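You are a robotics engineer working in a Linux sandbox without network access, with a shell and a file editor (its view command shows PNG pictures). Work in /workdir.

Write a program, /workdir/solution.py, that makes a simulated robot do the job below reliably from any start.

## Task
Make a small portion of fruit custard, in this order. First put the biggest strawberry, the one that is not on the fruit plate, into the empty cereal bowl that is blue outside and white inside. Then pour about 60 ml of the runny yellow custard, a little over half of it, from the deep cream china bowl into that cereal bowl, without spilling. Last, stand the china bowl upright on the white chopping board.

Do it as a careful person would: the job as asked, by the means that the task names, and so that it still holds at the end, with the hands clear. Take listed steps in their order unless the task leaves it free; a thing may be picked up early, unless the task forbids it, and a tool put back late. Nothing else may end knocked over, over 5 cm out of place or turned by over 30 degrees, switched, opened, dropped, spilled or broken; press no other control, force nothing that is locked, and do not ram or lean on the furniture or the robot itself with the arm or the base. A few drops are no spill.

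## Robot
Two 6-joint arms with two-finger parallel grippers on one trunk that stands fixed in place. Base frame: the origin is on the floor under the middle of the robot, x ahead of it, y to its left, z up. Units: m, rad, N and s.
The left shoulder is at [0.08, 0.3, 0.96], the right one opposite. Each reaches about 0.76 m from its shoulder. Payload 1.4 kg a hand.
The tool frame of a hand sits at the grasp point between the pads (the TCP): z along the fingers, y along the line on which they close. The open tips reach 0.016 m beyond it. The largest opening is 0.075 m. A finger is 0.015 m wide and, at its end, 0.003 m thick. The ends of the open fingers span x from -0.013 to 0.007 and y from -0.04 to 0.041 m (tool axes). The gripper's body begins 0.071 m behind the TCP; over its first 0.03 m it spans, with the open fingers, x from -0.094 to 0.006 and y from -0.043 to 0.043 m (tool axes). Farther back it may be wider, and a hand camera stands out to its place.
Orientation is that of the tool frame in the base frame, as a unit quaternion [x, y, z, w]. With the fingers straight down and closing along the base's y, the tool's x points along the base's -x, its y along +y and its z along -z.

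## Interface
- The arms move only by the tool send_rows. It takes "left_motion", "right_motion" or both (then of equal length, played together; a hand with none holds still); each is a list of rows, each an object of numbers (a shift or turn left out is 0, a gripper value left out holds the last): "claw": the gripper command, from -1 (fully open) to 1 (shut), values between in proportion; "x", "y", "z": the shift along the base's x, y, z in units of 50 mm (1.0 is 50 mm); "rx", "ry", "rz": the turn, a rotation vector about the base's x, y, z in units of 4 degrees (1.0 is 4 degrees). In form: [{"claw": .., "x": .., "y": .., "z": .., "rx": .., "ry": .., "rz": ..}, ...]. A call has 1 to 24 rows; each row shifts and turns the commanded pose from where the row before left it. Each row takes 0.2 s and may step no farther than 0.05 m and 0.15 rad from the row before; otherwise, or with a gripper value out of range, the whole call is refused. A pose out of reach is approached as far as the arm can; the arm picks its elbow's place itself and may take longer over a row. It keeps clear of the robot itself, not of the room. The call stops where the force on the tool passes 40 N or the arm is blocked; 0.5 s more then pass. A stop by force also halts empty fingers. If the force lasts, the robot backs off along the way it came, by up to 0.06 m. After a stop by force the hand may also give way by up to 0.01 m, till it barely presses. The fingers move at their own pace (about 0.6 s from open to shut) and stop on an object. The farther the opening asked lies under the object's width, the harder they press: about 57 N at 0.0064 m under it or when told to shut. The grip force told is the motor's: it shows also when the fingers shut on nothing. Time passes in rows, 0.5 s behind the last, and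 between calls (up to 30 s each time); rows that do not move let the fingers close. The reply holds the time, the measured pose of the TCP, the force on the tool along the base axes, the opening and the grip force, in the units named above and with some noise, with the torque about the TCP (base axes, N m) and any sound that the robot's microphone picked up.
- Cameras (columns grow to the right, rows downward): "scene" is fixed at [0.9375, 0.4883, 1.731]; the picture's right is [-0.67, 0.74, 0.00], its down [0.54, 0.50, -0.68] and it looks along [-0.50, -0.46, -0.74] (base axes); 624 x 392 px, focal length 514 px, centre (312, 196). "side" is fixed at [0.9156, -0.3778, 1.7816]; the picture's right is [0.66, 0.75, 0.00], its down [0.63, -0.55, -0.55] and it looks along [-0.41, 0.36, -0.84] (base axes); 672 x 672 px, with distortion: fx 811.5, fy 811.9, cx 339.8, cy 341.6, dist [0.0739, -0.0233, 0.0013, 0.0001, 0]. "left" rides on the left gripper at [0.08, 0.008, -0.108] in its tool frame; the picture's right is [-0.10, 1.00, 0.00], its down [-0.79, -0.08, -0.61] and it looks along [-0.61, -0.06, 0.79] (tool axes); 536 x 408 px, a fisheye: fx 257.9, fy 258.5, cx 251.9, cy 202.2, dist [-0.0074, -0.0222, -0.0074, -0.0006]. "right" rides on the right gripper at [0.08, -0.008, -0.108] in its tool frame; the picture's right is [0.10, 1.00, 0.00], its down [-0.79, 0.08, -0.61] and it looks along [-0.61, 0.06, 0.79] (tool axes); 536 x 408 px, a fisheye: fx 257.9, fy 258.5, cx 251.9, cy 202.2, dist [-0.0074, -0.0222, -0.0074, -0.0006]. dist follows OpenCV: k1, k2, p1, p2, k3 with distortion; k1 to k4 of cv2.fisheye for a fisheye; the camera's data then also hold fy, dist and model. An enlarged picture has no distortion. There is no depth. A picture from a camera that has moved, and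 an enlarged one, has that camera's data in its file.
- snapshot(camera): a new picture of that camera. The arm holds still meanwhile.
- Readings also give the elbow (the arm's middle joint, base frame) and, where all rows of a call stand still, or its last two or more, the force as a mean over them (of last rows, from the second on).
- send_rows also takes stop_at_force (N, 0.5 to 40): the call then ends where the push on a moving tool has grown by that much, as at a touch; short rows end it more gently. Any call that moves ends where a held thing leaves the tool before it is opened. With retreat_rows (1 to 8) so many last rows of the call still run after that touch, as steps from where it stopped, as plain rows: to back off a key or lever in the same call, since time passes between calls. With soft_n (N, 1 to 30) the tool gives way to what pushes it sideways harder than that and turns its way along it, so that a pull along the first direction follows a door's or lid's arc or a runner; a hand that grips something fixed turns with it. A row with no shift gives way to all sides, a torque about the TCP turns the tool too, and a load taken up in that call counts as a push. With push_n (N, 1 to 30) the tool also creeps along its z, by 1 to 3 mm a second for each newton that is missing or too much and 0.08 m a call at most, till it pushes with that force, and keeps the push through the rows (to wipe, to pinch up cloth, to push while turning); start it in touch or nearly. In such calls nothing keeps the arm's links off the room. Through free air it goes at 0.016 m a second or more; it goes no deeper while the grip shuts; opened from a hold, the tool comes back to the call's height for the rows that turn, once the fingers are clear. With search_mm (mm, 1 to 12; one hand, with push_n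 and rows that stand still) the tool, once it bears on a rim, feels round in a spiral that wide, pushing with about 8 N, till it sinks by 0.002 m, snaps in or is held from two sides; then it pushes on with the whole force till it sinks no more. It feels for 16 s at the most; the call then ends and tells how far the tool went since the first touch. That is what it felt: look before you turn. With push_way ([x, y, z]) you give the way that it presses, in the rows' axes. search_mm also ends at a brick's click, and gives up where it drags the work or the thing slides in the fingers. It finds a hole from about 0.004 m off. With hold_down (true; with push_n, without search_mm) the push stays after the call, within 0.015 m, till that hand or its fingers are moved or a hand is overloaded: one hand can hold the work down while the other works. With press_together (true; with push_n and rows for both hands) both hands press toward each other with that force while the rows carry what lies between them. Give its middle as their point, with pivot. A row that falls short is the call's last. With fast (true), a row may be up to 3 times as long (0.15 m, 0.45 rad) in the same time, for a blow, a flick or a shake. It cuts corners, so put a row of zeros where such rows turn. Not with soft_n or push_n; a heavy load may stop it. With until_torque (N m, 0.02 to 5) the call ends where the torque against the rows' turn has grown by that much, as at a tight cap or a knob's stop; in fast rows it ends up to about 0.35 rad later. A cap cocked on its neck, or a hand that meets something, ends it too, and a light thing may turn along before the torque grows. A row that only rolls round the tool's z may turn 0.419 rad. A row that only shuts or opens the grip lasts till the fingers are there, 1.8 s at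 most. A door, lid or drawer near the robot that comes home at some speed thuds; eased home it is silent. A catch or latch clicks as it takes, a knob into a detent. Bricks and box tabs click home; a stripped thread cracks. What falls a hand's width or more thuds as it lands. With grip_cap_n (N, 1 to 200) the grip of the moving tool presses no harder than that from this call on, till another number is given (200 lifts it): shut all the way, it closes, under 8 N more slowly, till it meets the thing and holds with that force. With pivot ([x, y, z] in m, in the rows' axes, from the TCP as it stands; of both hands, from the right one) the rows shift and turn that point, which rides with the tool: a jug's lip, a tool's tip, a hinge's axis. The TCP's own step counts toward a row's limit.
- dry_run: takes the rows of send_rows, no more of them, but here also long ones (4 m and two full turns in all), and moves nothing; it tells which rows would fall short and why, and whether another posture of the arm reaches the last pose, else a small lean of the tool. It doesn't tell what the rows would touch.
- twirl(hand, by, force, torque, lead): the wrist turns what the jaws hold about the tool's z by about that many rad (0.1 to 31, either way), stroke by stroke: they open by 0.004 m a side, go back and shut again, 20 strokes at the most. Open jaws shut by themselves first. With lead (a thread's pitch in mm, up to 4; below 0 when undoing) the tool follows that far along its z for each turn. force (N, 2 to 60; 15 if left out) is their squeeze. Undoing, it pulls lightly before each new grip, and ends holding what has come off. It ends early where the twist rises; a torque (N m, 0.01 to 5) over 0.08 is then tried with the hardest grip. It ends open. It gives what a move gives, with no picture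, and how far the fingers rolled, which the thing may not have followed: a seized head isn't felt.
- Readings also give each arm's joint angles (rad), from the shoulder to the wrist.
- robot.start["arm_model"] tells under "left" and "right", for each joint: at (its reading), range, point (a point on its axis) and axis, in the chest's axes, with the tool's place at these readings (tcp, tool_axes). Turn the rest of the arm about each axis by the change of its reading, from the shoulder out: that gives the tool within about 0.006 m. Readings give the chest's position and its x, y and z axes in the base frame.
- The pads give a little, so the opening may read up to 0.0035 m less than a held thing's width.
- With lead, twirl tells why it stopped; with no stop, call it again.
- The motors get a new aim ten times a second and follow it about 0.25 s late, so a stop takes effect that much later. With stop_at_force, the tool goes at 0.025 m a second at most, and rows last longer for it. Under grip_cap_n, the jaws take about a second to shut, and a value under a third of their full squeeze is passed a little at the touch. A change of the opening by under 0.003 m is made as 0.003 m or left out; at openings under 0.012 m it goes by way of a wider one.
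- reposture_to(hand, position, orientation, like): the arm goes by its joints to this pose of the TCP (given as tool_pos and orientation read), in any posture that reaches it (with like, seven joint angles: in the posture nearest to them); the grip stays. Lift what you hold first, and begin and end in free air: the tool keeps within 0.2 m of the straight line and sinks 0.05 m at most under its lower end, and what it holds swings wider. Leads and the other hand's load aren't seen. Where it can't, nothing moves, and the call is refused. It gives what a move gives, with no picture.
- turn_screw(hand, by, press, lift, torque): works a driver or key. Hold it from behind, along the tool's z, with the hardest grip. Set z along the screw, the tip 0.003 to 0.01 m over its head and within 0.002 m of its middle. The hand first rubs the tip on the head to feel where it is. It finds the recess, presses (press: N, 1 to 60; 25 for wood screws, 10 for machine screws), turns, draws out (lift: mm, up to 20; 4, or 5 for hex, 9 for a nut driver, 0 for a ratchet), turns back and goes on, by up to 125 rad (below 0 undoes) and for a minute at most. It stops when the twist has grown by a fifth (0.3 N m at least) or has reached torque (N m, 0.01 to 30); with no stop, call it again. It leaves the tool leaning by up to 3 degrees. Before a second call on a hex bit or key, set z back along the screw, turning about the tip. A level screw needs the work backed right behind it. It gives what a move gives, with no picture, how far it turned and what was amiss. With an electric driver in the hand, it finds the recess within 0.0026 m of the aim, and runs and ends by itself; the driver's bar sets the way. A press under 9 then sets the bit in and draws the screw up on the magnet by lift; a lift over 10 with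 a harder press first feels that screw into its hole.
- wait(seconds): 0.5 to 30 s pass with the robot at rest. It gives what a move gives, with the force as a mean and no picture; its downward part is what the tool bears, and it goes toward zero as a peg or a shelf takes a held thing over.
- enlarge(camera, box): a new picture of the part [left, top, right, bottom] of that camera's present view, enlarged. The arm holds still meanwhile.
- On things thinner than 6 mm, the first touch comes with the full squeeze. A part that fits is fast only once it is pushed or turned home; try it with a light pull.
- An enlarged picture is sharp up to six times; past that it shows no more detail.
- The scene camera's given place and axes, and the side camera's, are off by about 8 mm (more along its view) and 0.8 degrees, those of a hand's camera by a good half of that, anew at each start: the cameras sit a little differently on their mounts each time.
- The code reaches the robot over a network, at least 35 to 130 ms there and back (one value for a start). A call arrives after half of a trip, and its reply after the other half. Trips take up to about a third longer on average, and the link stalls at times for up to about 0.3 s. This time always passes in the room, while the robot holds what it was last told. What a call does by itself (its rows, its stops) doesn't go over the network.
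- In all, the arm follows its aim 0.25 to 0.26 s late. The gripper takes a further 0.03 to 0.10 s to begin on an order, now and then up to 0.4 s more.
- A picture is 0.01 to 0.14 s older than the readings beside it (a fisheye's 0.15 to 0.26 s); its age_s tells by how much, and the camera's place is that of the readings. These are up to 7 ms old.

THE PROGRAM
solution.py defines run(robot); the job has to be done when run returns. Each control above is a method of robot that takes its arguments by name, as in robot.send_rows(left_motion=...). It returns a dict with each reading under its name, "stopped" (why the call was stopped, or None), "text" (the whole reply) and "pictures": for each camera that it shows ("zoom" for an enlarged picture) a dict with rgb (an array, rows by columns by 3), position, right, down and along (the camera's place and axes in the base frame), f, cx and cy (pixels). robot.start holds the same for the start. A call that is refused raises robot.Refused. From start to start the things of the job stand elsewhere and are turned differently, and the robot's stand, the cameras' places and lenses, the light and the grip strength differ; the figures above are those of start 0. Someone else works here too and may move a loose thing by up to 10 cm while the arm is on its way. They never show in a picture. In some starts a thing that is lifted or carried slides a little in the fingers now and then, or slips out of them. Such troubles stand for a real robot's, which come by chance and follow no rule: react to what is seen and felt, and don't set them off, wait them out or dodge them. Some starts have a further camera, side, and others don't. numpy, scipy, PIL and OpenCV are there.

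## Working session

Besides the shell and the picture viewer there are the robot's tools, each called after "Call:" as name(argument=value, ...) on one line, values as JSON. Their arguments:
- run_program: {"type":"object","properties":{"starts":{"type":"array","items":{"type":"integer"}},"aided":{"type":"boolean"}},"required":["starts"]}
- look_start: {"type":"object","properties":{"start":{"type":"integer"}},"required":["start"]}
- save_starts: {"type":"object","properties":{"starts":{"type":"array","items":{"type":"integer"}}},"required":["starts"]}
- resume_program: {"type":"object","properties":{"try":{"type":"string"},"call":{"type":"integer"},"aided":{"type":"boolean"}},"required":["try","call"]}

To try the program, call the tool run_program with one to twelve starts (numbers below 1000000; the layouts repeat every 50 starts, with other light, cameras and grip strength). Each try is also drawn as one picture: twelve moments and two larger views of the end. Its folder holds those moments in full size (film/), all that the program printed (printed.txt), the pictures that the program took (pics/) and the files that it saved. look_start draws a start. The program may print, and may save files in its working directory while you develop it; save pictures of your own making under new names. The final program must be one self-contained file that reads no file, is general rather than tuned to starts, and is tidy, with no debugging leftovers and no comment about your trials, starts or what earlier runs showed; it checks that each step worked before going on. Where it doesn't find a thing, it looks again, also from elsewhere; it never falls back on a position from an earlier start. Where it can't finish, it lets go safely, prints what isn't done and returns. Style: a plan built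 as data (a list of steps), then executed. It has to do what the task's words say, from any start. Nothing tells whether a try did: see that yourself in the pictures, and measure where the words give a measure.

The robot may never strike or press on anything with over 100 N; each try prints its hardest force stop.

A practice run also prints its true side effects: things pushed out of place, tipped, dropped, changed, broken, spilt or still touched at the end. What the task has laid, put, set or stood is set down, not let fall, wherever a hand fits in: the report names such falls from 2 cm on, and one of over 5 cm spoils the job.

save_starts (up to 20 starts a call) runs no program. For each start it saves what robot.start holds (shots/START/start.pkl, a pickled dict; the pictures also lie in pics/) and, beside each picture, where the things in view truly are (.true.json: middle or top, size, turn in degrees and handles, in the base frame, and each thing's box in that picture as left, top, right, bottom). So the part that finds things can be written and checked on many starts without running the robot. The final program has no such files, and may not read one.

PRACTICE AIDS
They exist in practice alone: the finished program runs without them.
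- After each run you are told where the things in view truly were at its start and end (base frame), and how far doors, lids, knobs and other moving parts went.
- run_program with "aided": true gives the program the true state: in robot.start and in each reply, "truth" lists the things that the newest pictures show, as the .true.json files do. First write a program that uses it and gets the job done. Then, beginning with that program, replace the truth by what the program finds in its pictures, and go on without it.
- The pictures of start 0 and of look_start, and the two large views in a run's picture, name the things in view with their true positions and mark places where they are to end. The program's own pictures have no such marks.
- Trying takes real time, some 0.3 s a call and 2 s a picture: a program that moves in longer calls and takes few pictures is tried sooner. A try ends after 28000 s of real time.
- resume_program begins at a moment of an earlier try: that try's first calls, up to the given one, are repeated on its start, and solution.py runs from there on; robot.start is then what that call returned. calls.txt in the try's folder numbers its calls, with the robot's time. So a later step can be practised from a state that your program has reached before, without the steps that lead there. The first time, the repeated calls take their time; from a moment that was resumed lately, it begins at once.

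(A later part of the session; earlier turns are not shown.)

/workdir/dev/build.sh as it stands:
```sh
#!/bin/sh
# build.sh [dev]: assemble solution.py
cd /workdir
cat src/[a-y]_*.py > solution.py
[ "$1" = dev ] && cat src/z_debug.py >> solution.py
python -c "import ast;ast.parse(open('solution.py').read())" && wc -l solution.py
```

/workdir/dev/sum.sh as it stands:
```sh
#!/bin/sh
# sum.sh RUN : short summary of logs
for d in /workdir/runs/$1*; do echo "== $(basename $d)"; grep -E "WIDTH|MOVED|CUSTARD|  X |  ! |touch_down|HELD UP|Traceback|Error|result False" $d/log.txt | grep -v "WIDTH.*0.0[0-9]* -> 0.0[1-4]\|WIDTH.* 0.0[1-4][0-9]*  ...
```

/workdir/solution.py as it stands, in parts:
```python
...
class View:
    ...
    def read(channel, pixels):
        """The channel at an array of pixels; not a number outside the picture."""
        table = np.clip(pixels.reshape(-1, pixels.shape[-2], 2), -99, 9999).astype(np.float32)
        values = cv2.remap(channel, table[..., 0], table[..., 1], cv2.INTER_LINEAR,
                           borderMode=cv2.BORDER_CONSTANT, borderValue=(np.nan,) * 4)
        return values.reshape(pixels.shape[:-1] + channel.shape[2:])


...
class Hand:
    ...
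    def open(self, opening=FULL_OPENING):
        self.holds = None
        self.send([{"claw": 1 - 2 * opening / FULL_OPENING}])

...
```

```bash
cd /workdir && cat src/b_vision.py
```

```text
# ---------------------------------------------------------------- pictures

class View:
    """A picture with its camera and the colour measures that the finders use."""

    def __init__(self, picture):
        self.position = np.array(picture["position"], float)
        axes = np.column_stack([picture["right"], picture["down"], picture["along"]])
        self.axes = Rotation.from_matrix(axes).as_matrix()
        self.focal = np.array([picture["f"], picture.get("fy", picture["f"])])
        self.centre = np.array([picture["cx"], picture["cy"]]) - 0.5
        self.model, self.dist = picture.get("model"), picture.get("dist")
        self.size = np.array(picture["rgb"].shape[1::-1])
        rgb = cv2.GaussianBlur(picture["rgb"].astype(np.float32), (0, 0), 0.8)
        red, green, blue = np.moveaxis(rgb, -1, 0)
        self.log = np.log(rgb + 10)
        self.light = np.log(red + 10)
        self.yellow = (np.minimum(red, green) - blue) / ((red + green) / 2 + 10)
        self.red = (red - np.maximum(green, blue)) / (red + 10)
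        self.blue = (blue - np.maximum(red, 0.7 * green)) / (blue + 10)

    def turn_about(self, point, turn):
        self.position = point + turn @ (self.position - point)
        self.axes = turn @ self.axes

    def project(self, points):
        local = (np.asarray(points, float) - self.position) @ self.axes
        across, ahead = local[..., :2], local[..., 2:]
        k = self.dist
        if self.model == "fisheye":
            angle = np.arctan2(np.linalg.norm(across, axis=-1, keepdims=True), ahead)
            s = np.minimum(angle ** 2, 1.7)
            plane = unit(across) * angle * (1 + s * (k[0] + s * (k[1] + s * (k[2] + s * k[3]))))
            plane = np.where(angle > 1.1, 10.0, plane)
        else:
            plane = across / np.maximum(ahead, 1e-3)
            if self.model:
                s = np.minimum(np.sum(plane ** 2, axis=-1, keepdims=True), 1)
                plane = plane * (1 + s * (k[0] + s * (k[1] + s * k[4])))
        return plane * self.focal + self.centre

    def shows(self, points, margin=2):
        pixels = self.project(points)
        return np.all((pixels >= margin) & (pixels < self.size - margin), axis=-1)

    @staticmethod
    def read(channel, pixels):
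        """The channel at an array of pixels; not a number outside the picture."""
        table = np.clip(pixels.reshape(-1, pixels.shape[-2], 2), -99, 9999).astype(np.float32)
        values = cv2.remap(channel, table[..., 0], table[..., 1], cv2.INTER_LINEAR,
                           borderMode=cv2.BORDER_CONSTANT, borderValue=(np.nan,) * 4)
        return values.reshape(pixels.shape[:-1] + channel.shape[2:])


CELL = 0.004
WORK_AREA = np.stack(np.meshgrid(np.arange(0.20, 0.92, CELL), np.arange(-0.70, 0.70, CELL), [0.0],
                                 indexing="ij"), axis=-1)[:, :, 0]
SHOULDERS = np.array([[0.08, 0.3, 0.96], [0.08, -0.3, 0.96]])
FROM_SHOULDER = np.min([flat_distance(WORK_AREA, s) for s in SHOULDERS], axis=0)


def masked_mean(values, kernel, least=0.5):
    """Mean of a top-down map under a kernel; not a number where too little of it is in view."""
    kernel = kernel.astype(np.float32) / kernel.sum()
    seen = np.isfinite(values).astype(np.float32)
    total, share = (cv2.filter2D(m, -1, kernel, borderType=cv2.BORDER_CONSTANT)
                    for m in (np.nan_to_num(values), seen))
    return np.where(share > least, total / np.maximum(share, 1e-3), np.nan)


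def ring_mean(values, inner, outer):
    steps = np.arange(-int(outer / CELL) - 1, int(outer / CELL) + 2) * CELL
    distance = np.hypot(*np.meshgrid(steps, steps))
    return masked_mean(values, (distance >= inner) & (distance <= outer))


def best_spots(view, score_at, height, allowed, count):
    """The best-scoring separate places on a top-down map of the picture at that height."""
    scores = score_at(view.project(WORK_AREA + UP * height))
    scores = np.where(allowed & np.isfinite(scores), scores, 0)
    spots = []
    while len(spots) < count and scores.max() > 0:
        spots.append(WORK_AREA[np.unravel_index(scores.argmax(), scores.shape)] + UP * height)
        scores[flat_distance(WORK_AREA, spots[-1]) < 0.05] = 0
    return spots


def find_edges(view, channel, points, next_points, middle, reach):
    """For points on an outline: the nearest strong edge in the picture, its normal and its strength."""
    pixels = view.project(points)
    along = unit(view.project(next_points) - pixels)
    normals = np.column_stack([along[:, 1], -along[:, 0]])
    normals *= np.sign(np.sum((pixels - view.project(middle)) * normals, axis=1, keepdims=True))
    steps = np.arange(-np.ceil(reach) - 1, np.ceil(reach) + 1.1, 0.5)
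    profile = view.read(channel, pixels[:, None] + steps[:, None] * normals[:, None])
    drop = np.nan_to_num(profile[:, :-4] - profile[:, 4:])
    if drop.ndim == 3:
        drop = np.linalg.norm(drop * [0.7, 0.7, 0.4], axis=-1)
    steps = steps[2:-2]
    peak = np.clip((drop * np.exp(-0.5 * (steps / steps[-1]) ** 2)).argmax(axis=1), 1, len(steps) - 2)
    before, top, after = (drop[np.arange(len(drop)), peak + k] for k in (-1, 0, 1))
    shift = steps[peak] + 0.25 * np.clip((before - after) / np.minimum(before - 2 * top + after, -1e-6), -2, 2)
    return pixels + shift[:, None] * normals, normals, top


def fit_outline(view, shape, outlines, start, reaches, tilt_doubt):
    """Move a bowl's model until its outlines lie on edges in the picture.

    outlines(eye) gives (channel, points, next points) in the bowl's frame for a camera at eye.
    """
    upright = turn_onto(UP, start.axis)
    x = np.concatenate([start.place, [0, 0]])

    def frame(x):
        return upright @ rot([x[3], x[4], 0])

    for reach in reaches:
        rim, axes = x[:3], frame(x)
        scale = np.ptp(view.project(rim + circle(16) * shape.radius @ axes.T), axis=0).max() / (2 * shape.radius)
        if not view.shows(rim, -50) or scale > 1e4:
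            return Seen(start.place, start.axis, 0.0)
        parts = [(points, *find_edges(view, channel, rim + points @ axes.T, rim + onward @ axes.T,
                                      rim + points.mean(axis=0) @ axes.T, max(reach * scale, 2.5)))
                 for channel, points, onward in outlines((view.position - rim) @ axes) if len(points) > 5]
        model, found, normals, strength = (np.concatenate(column) for column in zip(*parts))
        weight = np.clip(strength / 0.15, 0, 1)

        def misses(x):
            return np.sum((view.project(x[:3] + model @ frame(x).T) - found) * normals, axis=1)

        softness = max(0.6, reach * scale / 6)
        x = least_squares(
            lambda x: np.concatenate([softness * np.arctan(misses(x) / softness) * weight, x[3:] / tilt_doubt]),
            x, x_scale=[0.01, 0.01, 0.01, 0.1, 0.1], max_nfev=20).x
    confirmed = (np.abs(misses(x)) < max(1.0, 0.0007 * scale)) & (strength > 0.05)
    return Seen(x[:3], frame(x)[:, 2], confirmed.mean())


def rim_crossing(eye, points):
    """How far from a bowl's axis the lines of sight to points pass the plane of its rim."""
    return np.linalg.norm(points[..., :2] + (eye - points)[..., :2]
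                          * (-points[..., 2:] / (eye[2] - points[..., 2:])), axis=-1)


def fit_cereal(view, start, reaches):
    rim = circle(120) * CEREAL.outside[0, 0] - UP * 0.0004
    return fit_outline(view, CEREAL, lambda eye: [(view.light, rim, np.roll(rim, -1, axis=0))],
                       start, reaches, tilt_doubt=0.15)


def fit_china(view, start, reaches, millilitres):
    """Fit the china bowl by its silhouette and by the part of its rim that has custard behind it."""
    level = CHINA.level_of(millilitres)
    lip = circle(120) * CHINA.inside[0, 0] + UP * CHINA.inside[0, 1]

    def outlines(eye):
        sight = (CHINA.skin - eye) @ turn_onto(UP, unit(-eye))
        flat = sight[:, :2] / sight[:, 2:]
        hull = cv2.convexHull(flat.astype(np.float32), returnPoints=False)[:, 0]
        hull = np.append(hull, hull[0])
        length = np.concatenate([[0], np.cumsum(np.linalg.norm(np.diff(flat[hull], axis=0), axis=1))])
        marks = np.linspace(0, length[-1], 120, endpoint=False)
        points, onward = (np.column_stack([np.interp(m, length, c) for c in CHINA.skin[hull].T])
                          for m in (marks, marks + length[-1] / 500))
        behind = lip + (lip - eye) * (level - lip[0, 2]) / min(lip[0, 2] - eye[2], -1e-4)
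        edged = flat_distance(behind, 0) < CHINA.inner_radius(level) - 0.005
        return [(view.log, points, onward), (view.yellow, lip[edged], np.roll(lip, -1, axis=0)[edged])]

    return fit_outline(view, CHINA, outlines, start, reaches, tilt_doubt=0.1)


def custard_in(view, shape, bowl, up):
    """Millilitres under the level line at which a bowl's inner wall turns yellow; None without such a line."""
    axes = turn_onto(UP, bowl.axis)
    wall = circle(120) * shape.inner_radius(shape.levels)[:, None, None] + UP * shape.levels[:, None, None]
    in_sight = rim_crossing((view.position - bowl.place) @ axes, wall) < shape.inside[0, 0] - 0.003
    yellow = np.where(in_sight, view.read(view.yellow, view.project(bowl.place + wall @ axes.T)), np.nan)
    height = wall @ (up @ axes)
    step = np.clip(yellow[:-12] - yellow[12:], -0.3, 0.3)
    usable = np.isfinite(step) & (height[12:] - height[:-12] > 0.0005)
    borders = np.arange(-0.07, 0, 0.0002)
    total, count = (np.histogram(height[6:-6][usable], borders, weights=w)[0] for w in (step[usable], None))
    line = total / np.maximum(count, 50)
    if line.max() < 0.04:
        return None
    weight = np.maximum(line - 0.6 * line.max(), 0) * (np.abs(np.arange(len(line)) - line.argmax()) <= 6)
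    return shape.millilitres(np.average(borders[1:] - 0.0001, weights=weight), angle_between(bowl.axis, up))


def search_area(near, limit):
    return FROM_SHOULDER < limit if near is None else flat_distance(WORK_AREA, near) < 0.15


def upright_bowls(view, score, fit, reaches, height, sunk, near, limit):
    """Bowls fitted where one is expected, else at the best spots for a score that looks that far sunk under the rim.

    The expected place is also tried with the short reaches alone, which clutter behind the bowl cannot lead astray.
    """
    bowls = [] if near is None else [fit(Seen(near, UP, 0), reaches[first:]) for first in (0, 2)]
    if all(bowl.support < 0.7 for bowl in bowls):
        bowls += [fit(Seen(spot + UP * sunk, UP, 0), reaches) for z in height - sunk + np.array([-0.015, 0, 0.015])
                  for spot in best_spots(view, score, z, search_area(near, limit), 2)]
    return [bowl for bowl in sorted(bowls, key=lambda bowl: -bowl.support)
            if bowl.support > 0.55 and angle_between(bowl.axis, UP) < 20 * DEG and abs(bowl.place[2] - height) < 0.08
            and (near is not None or bowl.support > 0.66 and flat_distance(SHOULDERS, bowl.place).min() < limit)]


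def find_cereal(view, near=None):
    """The bowl that is white inside and blue outside."""
    def score(pixels):
        light, blue = view.read(view.light, pixels), np.clip(view.read(view.blue, pixels) - 0.1, 0, 0.3)
        paler = np.minimum(ring_mean(light, 0.058, 0.071), ring_mean(light, 0, 0.058) + 0.3)
        bluer = ring_mean(blue, 0.075, 0.092) - 2 * ring_mean(blue, 0, 0.072)
        return paler - ring_mean(light, 0.078, 0.092) + 12 * bluer

    def blue_outside(bowl):
        points = bowl.place + CEREAL.skin
        in_sight = (rim_crossing(view.position - bowl.place, CEREAL.skin) > CEREAL.radius + 0.002) & view.shows(points)
        blue = view.read(view.blue, view.project(points))[in_sight]
        return np.mean(blue > 0.15) > 0.25 if len(blue) > 20 else bowl.support > 0.7

    bowls = upright_bowls(view, score, partial(fit_cereal, view), (0.016, 0.010, 0.005, 0.003, 0.002),
                          CEREAL_Z, 0, near, limit=0.84)
    return next(filter(blue_outside, bowls), None)


def find_china(view, near=None, millilitres=FILLING_ML):
    """The cream bowl with custard in it. Where it is expected, the custard may be hidden or glare."""
    def score(pixels):
        yellow = np.clip(view.read(view.yellow, pixels), 0, 0.6)
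        pool = sum(ring_mean(yellow, 0, radius) for radius in (0.02, 0.032, 0.044)) / 3
        return pool - 0.5 * np.maximum(ring_mean(yellow, 0.060, 0.076), 0.2)

    def is_china(bowl):
        pool = bowl.place + circle(40) * np.linspace(0, 0.04, 9)[:, None, None]
        return (np.mean(view.read(view.yellow, view.project(pool)) > 0.3) > 0.12
                or near is not None and np.linalg.norm(bowl.place - near) < 0.035 and bowl.support > 0.65)

    bowls = upright_bowls(view, score, partial(fit_china, view, millilitres=millilitres),
                          (0.010, 0.007, 0.004, 0.002, 0.0015),
                          CHINA_Z if near is None else near[2], -CHINA.level_of(millilitres) / 2, near, limit=0.70)
    return next(filter(is_china, bowls), None)


def berry_in(view, cereal):
    inside = cereal.place + circle(40) * np.linspace(0.005, 0.045, 9)[:, None, None] + UP * (CEREAL.floor + 0.025)
    return np.mean(view.read(view.red, view.project(inside)) > 0.35) > 0.03


def red_blob(view, spot):
    """Direction and apparent radius (rad) of the red patch that the camera sees at spot."""
    sight = spot - view.position
    steps = np.linspace(-1, 1, 121) * 2.6 * BERRY_RADIUS / np.linalg.norm(sight)
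    frame = turn_onto(UP, unit(sight))
    rays = np.stack(np.meshgrid(steps, steps, [1.0]), axis=-1)[:, :, 0] @ frame.T
    red = np.nan_to_num(view.read(view.red, view.project(view.position + rays)))
    redness = red / max(np.percentile(red[45:76, 45:76], 85), 0.45)
    core = cv2.morphologyEx((redness > 0.62).astype(np.uint8), cv2.MORPH_OPEN, np.ones((5, 5), np.uint8))
    contours = cv2.findContours(core, cv2.RETR_EXTERNAL, cv2.CHAIN_APPROX_NONE)[0]
    if not contours:
        return None
    # The outline also takes in the thin red edge that the leaves cut off from the core.
    middle, radius = cv2.minEnclosingCircle(max(contours, key=cv2.contourArea))
    points = cv2.findNonZero((redness > 0.54).astype(np.uint8))
    moments = cv2.moments(cv2.convexHull(points[np.linalg.norm(points[:, 0] - middle, axis=1) < 1.15 * radius]))
    x, y = (np.interp(moments[m] / moments["m00"], np.arange(121), steps) for m in ("m10", "m01"))
    return unit(frame @ [x, y, 1]), np.sqrt(moments["m00"] / np.pi) * (steps[1] - steps[0])


def find_berry(view, near=None):
    """The strawberry that lies by itself on the counter; its distance follows from its height and size."""
    def score(pixels):
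        red = np.clip((view.read(view.red, pixels) - 0.3) / 0.2, 0, 1)
        return ring_mean(red, 0, 0.016) - 4 * ring_mean(red, 0.040, 0.075) - 0.3

    for spot in best_spots(view, score, BERRY_Z, search_area(near, 0.70), 3):
        blob = red_blob(view, spot)
        if blob is None:
            continue
        ray, radius = blob
        by_size, by_height = BERRY_RADIUS / np.sin(radius), (BERRY_Z - view.position[2]) / ray[2]
        if 0.7 < by_size / by_height < 1.4:
            weights = [(0.04 * by_size) ** -2, (0.005 / ray[2]) ** -2]
            return Seen(view.position + ray * np.average([by_size, by_height], weights=weights), UP, 1.0)
    return None


def find_board(view, near=None):
    """The chopping board: an even, pale rectangle of its size, with nothing of the kind around it.

    A poor likeness, as of a board that is half hidden, counts only where the board is expected.
    """
    pixels = view.project(WORK_AREA + UP * BOARD_Z)
    light, tinted = view.read(view.log[..., 1].copy(), pixels), np.abs(view.read(view.yellow, pixels))
    rough = np.minimum(np.abs(light - cv2.medianBlur(np.nan_to_num(light), 5)), 0.06)
    pale = np.clip(light - np.nanpercentile(light, 50) - 0.2, -0.3, 0.5) - 8 * rough - np.maximum(tinted - 0.15, 0)
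    pale = np.nan_to_num(pale).astype(np.float32)
    x, y = np.meshgrid(*[np.arange(-52, 53) * CELL] * 2, indexing="ij")
    yaws = np.arange(0, 180, 3) * DEG

    def likeness(yaw):
        beyond = np.maximum(np.abs(x * np.cos(yaw) + y * np.sin(yaw)) - BOARD_SIZE[0] / 2,
                            np.abs(y * np.cos(yaw) - x * np.sin(yaw)) - BOARD_SIZE[1] / 2)
        inside, border, around, farther = (band / np.float32(band.sum()) for band in (
            (low <= beyond) & (beyond < high) for low, high in ((-1, 0), (-0.015, 0), (0, 0.015), (0.005, 0.02))))
        return (cv2.filter2D(pale, -1, inside + border - around, borderType=cv2.BORDER_CONSTANT)
                - 4.7 * cv2.filter2D(np.clip(pale, 0, 0.3), -1, farther, borderType=cv2.BORDER_CONSTANT))

    scores, least = np.array([likeness(yaw) for yaw in yaws]) * search_area(near, 0.72), 0.5
    if near is not None and scores.max() < least:
        scores, least = scores * (flat_distance(WORK_AREA, near) < 0.02), 0.1
    turn, row, column = np.unravel_index(scores.argmax(), scores.shape)
    board = Seen(WORK_AREA[row, column] + UP * BOARD_Z, heading(yaws[turn]), scores.max())
    return board if board.support > least else None


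def fingertip_pixel(view, guess, outward, slant):
    """The tip of a dark finger that rises from the picture's lower edge, searched around guess."""
    pixels = np.stack(np.meshgrid(*[np.arange(-25, 25.1, 0.5)] * 2), axis=-1) + guess
    share = np.linspace(0, 1, 8)[:, None]
    edges = [(np.zeros((4, 2)), [0, -1]),
             ([-3 * outward, 4] + share * [30 * slant, 30], [-outward, 0]),
             ([2 * outward, 1] + share * [18 * outward + 26 * slant, 25], [0.8 * outward, -0.6])]
    light = view.log.mean(axis=-1)
    contrast = sum(np.clip(view.read(light, pixels + point + 2 * np.array(normal))
                           - view.read(light, pixels + point - 2 * np.array(normal)), -1, 0.5)
                   for points, normal in edges for point in points)
    return pixels[np.unravel_index(np.nanargmax(contrast), contrast.shape)]


def camera_offset(view, position, axes):
    """How far a hand camera sits from its stated place (tool axes), told by the open fingertips."""
    tips = position + np.array([[0.0064, -0.039, 0.0153], [0.0064, 0.039, 0.0153]]) @ axes.T
    slant = -axes[:, 0] @ view.axes[:, 0]
    seen = [fingertip_pixel(view, guess, outward, slant) for guess, outward in zip(view.project(tips), (-1, 1))]
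    fit = least_squares(lambda shift: np.append(view.project(tips - axes @ shift) - seen, shift / 0.005),
                        np.zeros(3), x_scale=0.001)
    return fit.x if np.abs(fit.fun).max() < 3.5 else np.zeros(3)
```

```bash
cd /workdir && cp solution.py /tmp/dev_solution.py && sh dev/build.sh && awk 'length > 120 {print FILENAME": "FNR": "length}' solution.py; python -m pyflakes solution.py 2>&1 | head; python - <<'E'
import ast,re,collections
src=open('/workdir/solution.py').read()
t=ast.parse(src)
defs=[]
for n in ast.walk(t):
    if isinstance(n,(ast.FunctionDef,ast.ClassDef)): defs.append(n.name)
for n in t.body:
    if isinstance(n,ast.Assign):
        for x in ast.walk(n.targets[0]):
            if isinstance(x,ast.Name): defs.append(x.id)
    if isinstance(n,(ast.Import,ast.ImportFrom)):
        for a in n.names: defs.append(a.asname or a.name)
for d in sorted(set(defs)):
    c=len(re.findall(r'\b'+d+r'\b',src))
    if c<2: print('unused?',d,c)
attrs=collections.Counter(re.findall(r'self\.(\w+)',src))
for a in attrs:
    if len(re.findall(r'\.'+a+r'\b',src))<2: print('attr once',a)
print([l for l in src.splitlines() if re.search(r'truth|debug|open\(|trial|earlier run|start \d|pickle|import os',l)])
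E
grep -n "#" solution.py; ls runs | tail -8
```

```text
1502 solution.py
python3.13: No module named pyflakes
attr once standing
attr once watch
attr once other_bowls_moved
attr once lift_china
attr once gauge
attr once pour_once
['    def open(self, opening=FULL_OPENING):', '        self.open(min(self.reading("width") + 0.03, FULL_OPENING))', '        hand.open(RIM_OPENING)', '        hand.open()', '        hand.open(min(hand.reading("width") + 0.014, BERRY_OPENING + 0.004))']
25:# Heights of the counter, the board's top, the strawberry's middle and the two rims.
41:# ---------------------------------------------------------------- geometry
134:# A thing as seen. For a bowl: the middle of its rim and its axis. For the board: the middle of its top
135:# and the way of its long side. support tells how well the picture bears it out.
138:# ---------------------------------------------------------------- pictures
399:    # The outline also takes in the thin red edge that the leaves cut off from the core.
478:# ---------------------------------------------------------------- arms
495:        # A margin on every joint, and a wide one before the elbow stretches out.
717:# ---------------------------------------------------------------- choosing poses
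845:# How to pour: the point under the lip, the bowl's yaw, and the way of the lip in the bowl's frame.
922:# ---------------------------------------------------------------- the job
934:# Where a hand looks for what the fixed cameras do not show: ahead, and to its own side.
937:# At TYPICAL_TILT the china bowl keeps TYPICAL_ML; more tilt lets out ML_PER_TILT.
973:    # Looking about
1082:    # Taking and letting go
1153:    # The strawberry
1212:    # Carrying the china bowl
1282:    # The custard
1393:    # The china bowl's last place
1436:    # Ending
1457:# ---------------------------------------------------------------- the plan
034_start981961
035_start671326
036_start671326
037_start3224
038_start3224
038_start671326
038_start7009
038_start831
```

```bash
cd /workdir && cat src/z_debug.py; sh dev/sum.sh 038 | head -60
```

```text
# ---------------------------------------------------------------- DEV ONLY
import pickle, time, traceback
np.set_printoptions(suppress=True, linewidth=200, precision=3)
_LOG = open('log.txt', 'w'); _REC = []; _S = {}
def _log(*a): print('%6.1f' % _S.get('t', 0), *a, file=_LOG, flush=True)
def _mm(v): return '[' + ' '.join('%.1f' % (1000 * x) for x in v) + ']'
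def _truth(key):
    for t in _S.get('truth') or []:
        if key in t['name'] and 'centre' in t and 'size' in t: return np.array(t['centre']), t.get('tilt')
    return None, None
import os, re
_m = re.search(r'start(\d+)', os.getcwd()); _N = int(_m.group(1)) if _m else -1; _log('cwd', os.getcwd())
NO_SIDE = 3000 <= _N < 5000 or _N >= 70000; BLIND = 4000 <= _N < 5000
_fv = Job.fixed_views
Job.fixed_views = lambda s: [] if BLIND and not s.has_seen_all() else _fv(s)
class _Spy:
    def __init__(s, r): s.r = r; s.start = dict(r.start, pictures={k: v for k, v in r.start['pictures'].items() if not (NO_SIDE and k == 'side')}); s.Refused = r.Refused; s.n = 0; _S['truth'] = r.start.get('truth')
    def __getattr__(s, name):
        def call(**k):
            r = getattr(s.r, name)(**k); s.n += 1
            _S['t'] = r.get('time_s', _S.get('t', 0)); _S['n'] = s.n
            if r.get('truth'): _S['truth'] = r['truth']
            _S['side'] = sd = 'left' if _S.get('job') and _S['job'].hand.side == 'left' else 'right'
            w = r.get(sd + '_width')
            if sd + '_tool_pos' in r: _S.setdefault('trail', []).append(np.array(r[sd + '_tool_pos']))
            if w is not None:
                if 0.00025 < abs(w - _S.get('w', w)) and max(w, _S['w']) < 0.045: _log('   WIDTH call', s.n, name, _S['w'], '->', w, r[sd + '_tool_pos'])
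                _S['w'] = w
            for key in ('big straw', 'cereal bowl', 'china', 'board'):
                t = _truth(key)[0]; o = _S.setdefault('pos', {}).get(key)
                if t is not None:
                    if o is not None and np.linalg.norm(t - o) > 0.004 and not (key in ('big straw', 'china') and (w or _S.get('w', 1)) < 0.045 and max(t[2], o[2]) > 0.93): _log('   MOVED', key, _mm(t - o), 'call', s.n, name, 'hand', r.get(sd + '_tool_pos'))
                    _S['pos'][key] = t
            if name == 'send_rows':
                odd = [l for l in r['text'].split('\n') if not l.startswith(('time_s', 'left_', 'right_', 'chest', 'right joints allow', 'left joints allow'))]
                if odd or r['stopped']: _log('   ! call', s.n, r['stopped'], odd)
            for cam, p in r.get('pictures', {}).items(): p['tag'] = '%03d_%s' % (s.n, k.get('camera'))
            return r
        return call
_vinit = View.__init__
def _vi(s, p): _vinit(s, p); s.pic = p
View.__init__ = _vi
def _wrapfind(name, key=None, dz=0):
    f = globals()[name]
    def g(view, *a, **k):
        _S['depth'] = _S.get('depth', 0) + 1
        r = f(view, *a, **k); _S['depth'] -= 1
        if _S['depth'] == 0:
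            txt = r
            if isinstance(r, Seen):
                txt = '%s tilt %.1f sup %.2f' % (_mm(r.place), angle_between(r.axis, UP) / DEG, r.support); t, tl = _truth(key)
                if t is not None: txt += ' err %s truetilt %s' % (_mm(r.place - t - UP * dz), tl)
            _log('    ', name, view.pic.get('tag'), txt)
            pic = {k2: v for k2, v in view.pic.items() if k2 != 'rgb'}; pic.update(position=view.position, right=view.axes[:, 0], down=view.axes[:, 1], along=view.axes[:, 2])
            _S.setdefault('ims', {}).setdefault(pic.get('tag'), cv2.imencode('.png', view.pic['rgb'])[1])
            cl = lambda x: tuple(x) if isinstance(x, Seen) else ('CEREAL' if x is CEREAL else 'CHINA' if x is CHINA else x)
            _REC.append(dict(f=name, pic=pic, args=[cl(x) for x in a], out=cl(r), truth=_truth(key) if key else None))
        return r
    globals()[name] = g
for _a in (('find_berry', 'big straw'), ('find_cereal', 'cereal bowl', 0.034), ('find_china', 'china', 0.025), ('find_board', 'board', 0.006), ('fit_china', 'china', 0.025), ('fit_cereal', 'cereal bowl', 0.034), ('custard_in',), ('berry_in',)): _wrapfind(*_a)
for _k, _f in list(FINDERS.items()): FINDERS[_k] = globals()[_f.__name__]
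def _wrapm(cls, name, after):
    f = getattr(cls, name)
    def g(s, *a, **k):
        n = _S.get('n', 0); _S['n0'] = len(_S.setdefault('trail', []))
        try: r = f(s, *a, **k)
        except Exception as e: _log('  X', name, repr(e)); raise
        _log(' ', name, '(calls %d-%d)' % (n + 1, _S.get('n', 0)), after(s, r, *a)); return r
    setattr(cls, name, g); return g
def _tt(key): t, tl = _truth(key); return '' if t is None else ' TRUE %s %s tilt %s' % (key, _mm(t), tl)
_wrapm(Hand, 'settle', lambda s, r, p, A, *a: '%s to %s miss %s %s elbow %.2f' % (s.side, _mm(p), _mm(s.position - p), (rotvec(s.axes @ A.T) / DEG).round(1), s.posture[2]) + (' trail ' + ' '.join(_mm(q + s.shift - p) for q in _S['trail'][_S['n0']:-1]) if len(_S['trail']) - _S['n0'] > 2 else ''))
_wrapm(Hand, 'come_down', lambda s, r, p, A: 'miss %s' % _mm(s.position - p) + (' HELD UP' if s.position[2] - p[2] > 0.004 else ''))
_wrapm(Hand, 'swing', lambda s, r, q: '%s at %s dq %s' % (s.side, _mm(s.position), (s.posture - q).round(2)))
_wrapm(Hand, 'shut', lambda s, r, f: '%s at %s width %.4f force %.1f' % (s.side, _mm(s.position), s.reading('width'), s.reading('gripper_force')) + _tt('big straw') + _tt('china'))
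_wrapm(Hand, 'touch_down', lambda s, r, h: 'z-h ' + ' '.join('%.0f' % (1000 * (q[2] + s.shift[2] - h)) for q in _S['trail'][_S['n0'] - 1:]) + _tt('china'))
_wrapm(Hand, 'level_by', lambda s, r, *a: '%s lean %s shift %s' % (s.side, (rotvec(s.lean) / DEG).round(1), _mm(s.shift)))
_open = Hand.open
def _op(s, *a): _log('  before open', _mm(s.position), 'w %.4f' % s.reading('width'), _tt('big straw'), _tt('china'), _tt('cereal bowl')); _open(s, *a)
Hand.open = _op
_wrapm(Job, 'tip', lambda s, r, t, p: 'to %.1f read %.1f' % (t / DEG, angle_between(s.held_china().axis, UP) / DEG) + _tt('china'))
_wait = Hand.wait
def _wt(s, t):
    _wait(s, t); j = _S['job']
    if t == 0.7: _log('   hold read %.1f want %.1f w %.4f' % (angle_between(j.held_china().axis, UP) / DEG, j.tilt / DEG, s.reading('width')), _tt('china'))
Hand.wait = _wt
_wrapm(Job, 'align_cameras', lambda s, r: ' '.join(k + _mm(v) for k, v in s.camera_shifts.items()))
_wrapm(Job, 'gauge', lambda s, r: 'CUSTARD %.1f POURED %.1f' % (s.custard, s.poured()))
_wrapm(Job, 'aim', lambda s, r: ('LOOSE ' if s.loose else '') + 'grip %s %s target %s yaw %.0f lip %.0f lean %s' % (_mm(s.grip.place), s.grip.axis, _mm(s.pour.target), (s.pour.yaw - s.right.arm.bearing(s.pour.target)) / DEG, s.pour.lip / DEG, (rotvec(s.right.lean) / DEG).round(1)) + _tt('cereal bowl'))
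def _wrapplan(name):
    f = globals()[name]
    def g(hand, *a):
        p, A = f(hand, *a); _log('   ', name, _mm(p), 'pitch %.0f roll %.0f' % (angle_between(A[:, 2], -UP) / DEG, np.arcsin(A[2, 1]) / DEG), 'rel', _mm(p - a[0]) if isinstance(a[0], np.ndarray) else ''); return p, A
    globals()[name] = g
for _a in ('berry_grip_pose', 'berry_release_pose', 'rim_grip_pose', 'standing_pose'): _wrapplan(_a)
_co = carry_out
def carry_out(job, step):
    _S['job'] = job
    _log('STEP', step.aim, 'call', _S.get('n', 0)); r = _co(job, step); _log('STEP result', r); return r
_run = run
def run(robot):
    t = time.process_time()
    try: _run(_Spy(robot))
    except Exception: _log(traceback.format_exc()); raise
    finally:
        _log('cpu %.0f' % (time.process_time() - t)); pickle.dump((_REC, _S.get('ims')), open('rec.pkl', 'wb'))
== 038_start3224
 32.3 MOVED big straw [5.0 2.0 -1.0] call 25 send_rows hand [0.5838, -0.0479, 0.9433]
 34.6 MOVED big straw [6.0 3.0 -4.0] call 28 send_rows hand [0.5841, -0.0457, 0.9401]
 72.3 MOVED china [-4.0 -1.0 0.0] call 56 send_rows hand [0.4784, -0.2979, 0.9502]
 89.6 gauge CUSTARD 106.7 POURED 0.0
 121.7 gauge CUSTARD 51.2 POURED 55.5
 137.7 WIDTH call 111 send_rows 0.0068 -> 0.0065 [0.4746, 0.2098, 0.9882]
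 143.1 touch_down z-h 17 9 6 5 5 5 TRUE china [463.0 249.0 939.0] tilt 4
== 038_start671326
 17.5 MOVED cereal bowl [-3.0 5.0 5.0] call 16 send_rows hand [0.6614, -0.0587, 0.9506]
 20.0 MOVED cereal bowl [-25.0 -15.0 0.0] call 17 send_rows hand [0.6356, -0.0724, 0.9494]
 21.2 MOVED cereal bowl [-7.0 -4.0 0.0] call 18 send_rows hand [0.6273, -0.0751, 0.9493]
 23.0 MOVED cereal bowl [2.0 6.0 -5.0] call 19 send_rows hand [0.6285, -0.0753, 0.9498]
 34.7 MOVED cereal bowl [9.0 -57.0 0.0] call 27 send_rows hand [0.5592, -0.0437, 1.0043]
 35.5 MOVED cereal bowl [4.0 -19.0 0.0] call 28 send_rows hand [0.5631, -0.0417, 1.004]
 68.0 MOVED big straw [-18.0 10.0 -6.0] call 58 send_rows hand [0.6914, -0.0719, 0.9295]
 103.5 MOVED china [-4.0 0.0 0.0] call 85 send_rows hand [0.5411, -0.23, 0.9324]
 123.3 gauge CUSTARD 109.0 POURED 0.0
 153.6 gauge CUSTARD 62.0 POURED 47.0
 185.5 gauge CUSTARD 50.9 POURED 58.1
 194.6 WIDTH call 166 send_rows 0.007 -> 0.006 [0.52, -0.0416, 1.031]
 207.2 touch_down z-h 17 18 15 10 5 -1 -3 -3 -2 TRUE china [558.0 43.0 928.0] tilt 6
 217.8 WIDTH call 183 send_rows 0.036 -> 0.0 [0.3664, 0.2999, 1.0282]
 238.2 WIDTH call 201 send_rows 0.0068 -> 0.0 [0.5357, 0.1002, 1.0602]
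 238.2 ! call 201 stopped in row 8 (left hand): the held thing left the tool; the commanded pose is now the measured one ['stopped
 240.2 X settle Trouble('the left arm was stopped: stopped in row 8 (left hand): the held thing left the tool; the commanded pose 
 262.2 MOVED china [-4.0 2.0 2.0] call 223 send_rows hand [0.5458, 0.1305, 0.9469]
 284.4 touch_down z-h 18 15 9 4 1 1 1 1 TRUE china [595.0 222.0 940.0] tilt 7
== 038_start7009
 21.9 MOVED big straw [0.0 -5.0 0.0] call 20 send_rows hand [0.5115, -0.1377, 0.917]
 40.8 MOVED big straw [4.0 -9.0 -24.0] call 38 send_rows hand [0.7077, -0.0689, 0.9428]
 76.8 MOVED china [-4.0 1.0 1.0] call 68 send_rows hand [0.5968, -0.4046, 0.9267]
 82.3 WIDTH call 72 send_rows 0.0072 -> 0.0063 [0.5949, -0.4045, 0.934]
 102.6 gauge CUSTARD 104.0 POURED 0.0
 134.1 gauge CUSTARD 46.1 POURED 57.9
 143.6 WIDTH call 128 send_rows 0.0061 -> 0.0054 [0.5615, -0.0265, 1.0284]
 154.0 MOVED china [3.0 3.0 0.0] call 136 send_rows hand [0.6101, 0.0048, 0.9359]
 154.8 touch_down z-h 15 15 11 6 1 0 -0 -0 TRUE china [619.0 53.0 928.0] tilt 7
 166.9 WIDTH call 144 send_rows 0.0353 -> 0.0 [0.3649, 0.3063, 1.0288]
 210.0 touch_down z-h 20 16 10 4 3 3 3 TRUE china [590.0 208.0 939.0] tilt 4
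== 038_start831
 40.9 MOVED big straw [6.0 2.0 -2.0] call 33 send_rows hand [0.5456, -0.0637, 0.9341]
 77.2 MOVED china [-4.0 1.0 -1.0] call 62 send_rows hand [0.4266, -0.3627, 0.9314]
 78.7 MOVED china [-4.0 0.0 0.0] call 63 send_rows hand [0.4227, -0.3628, 0.9322]
 89.7 WIDTH call 70 send_rows 0.0067 -> 0.0064 [0.5562, -0.1703, 1.0192]
 98.8 gauge CUSTARD 108.3 POURED 0.0
 111.3 WIDTH call 91 send_rows 0.0064 -> 0.0061 [0.5792, -0.146, 1.0547]
 124.7 gauge CUSTARD 79.4 POURED 28.9
 156.8 gauge CUSTARD 62.3 POURED 46.1
 189.4 gauge CUSTARD 49.8 POURED 58.5
 202.8 WIDTH call 165 send_rows 0.0061 -> 0.0058 [0.4613, 0.0881, 1.0253]
 214.4 touch_down z-h 16 19 13 8 2 0 -0 -0 TRUE china [473.0 175.0 939.0] tilt 3
```

```bash
cd /workdir
cp solution.py dev/solution_final_v1.py; grep -c "DEV ONLY" solution.py
```

```text
0
```

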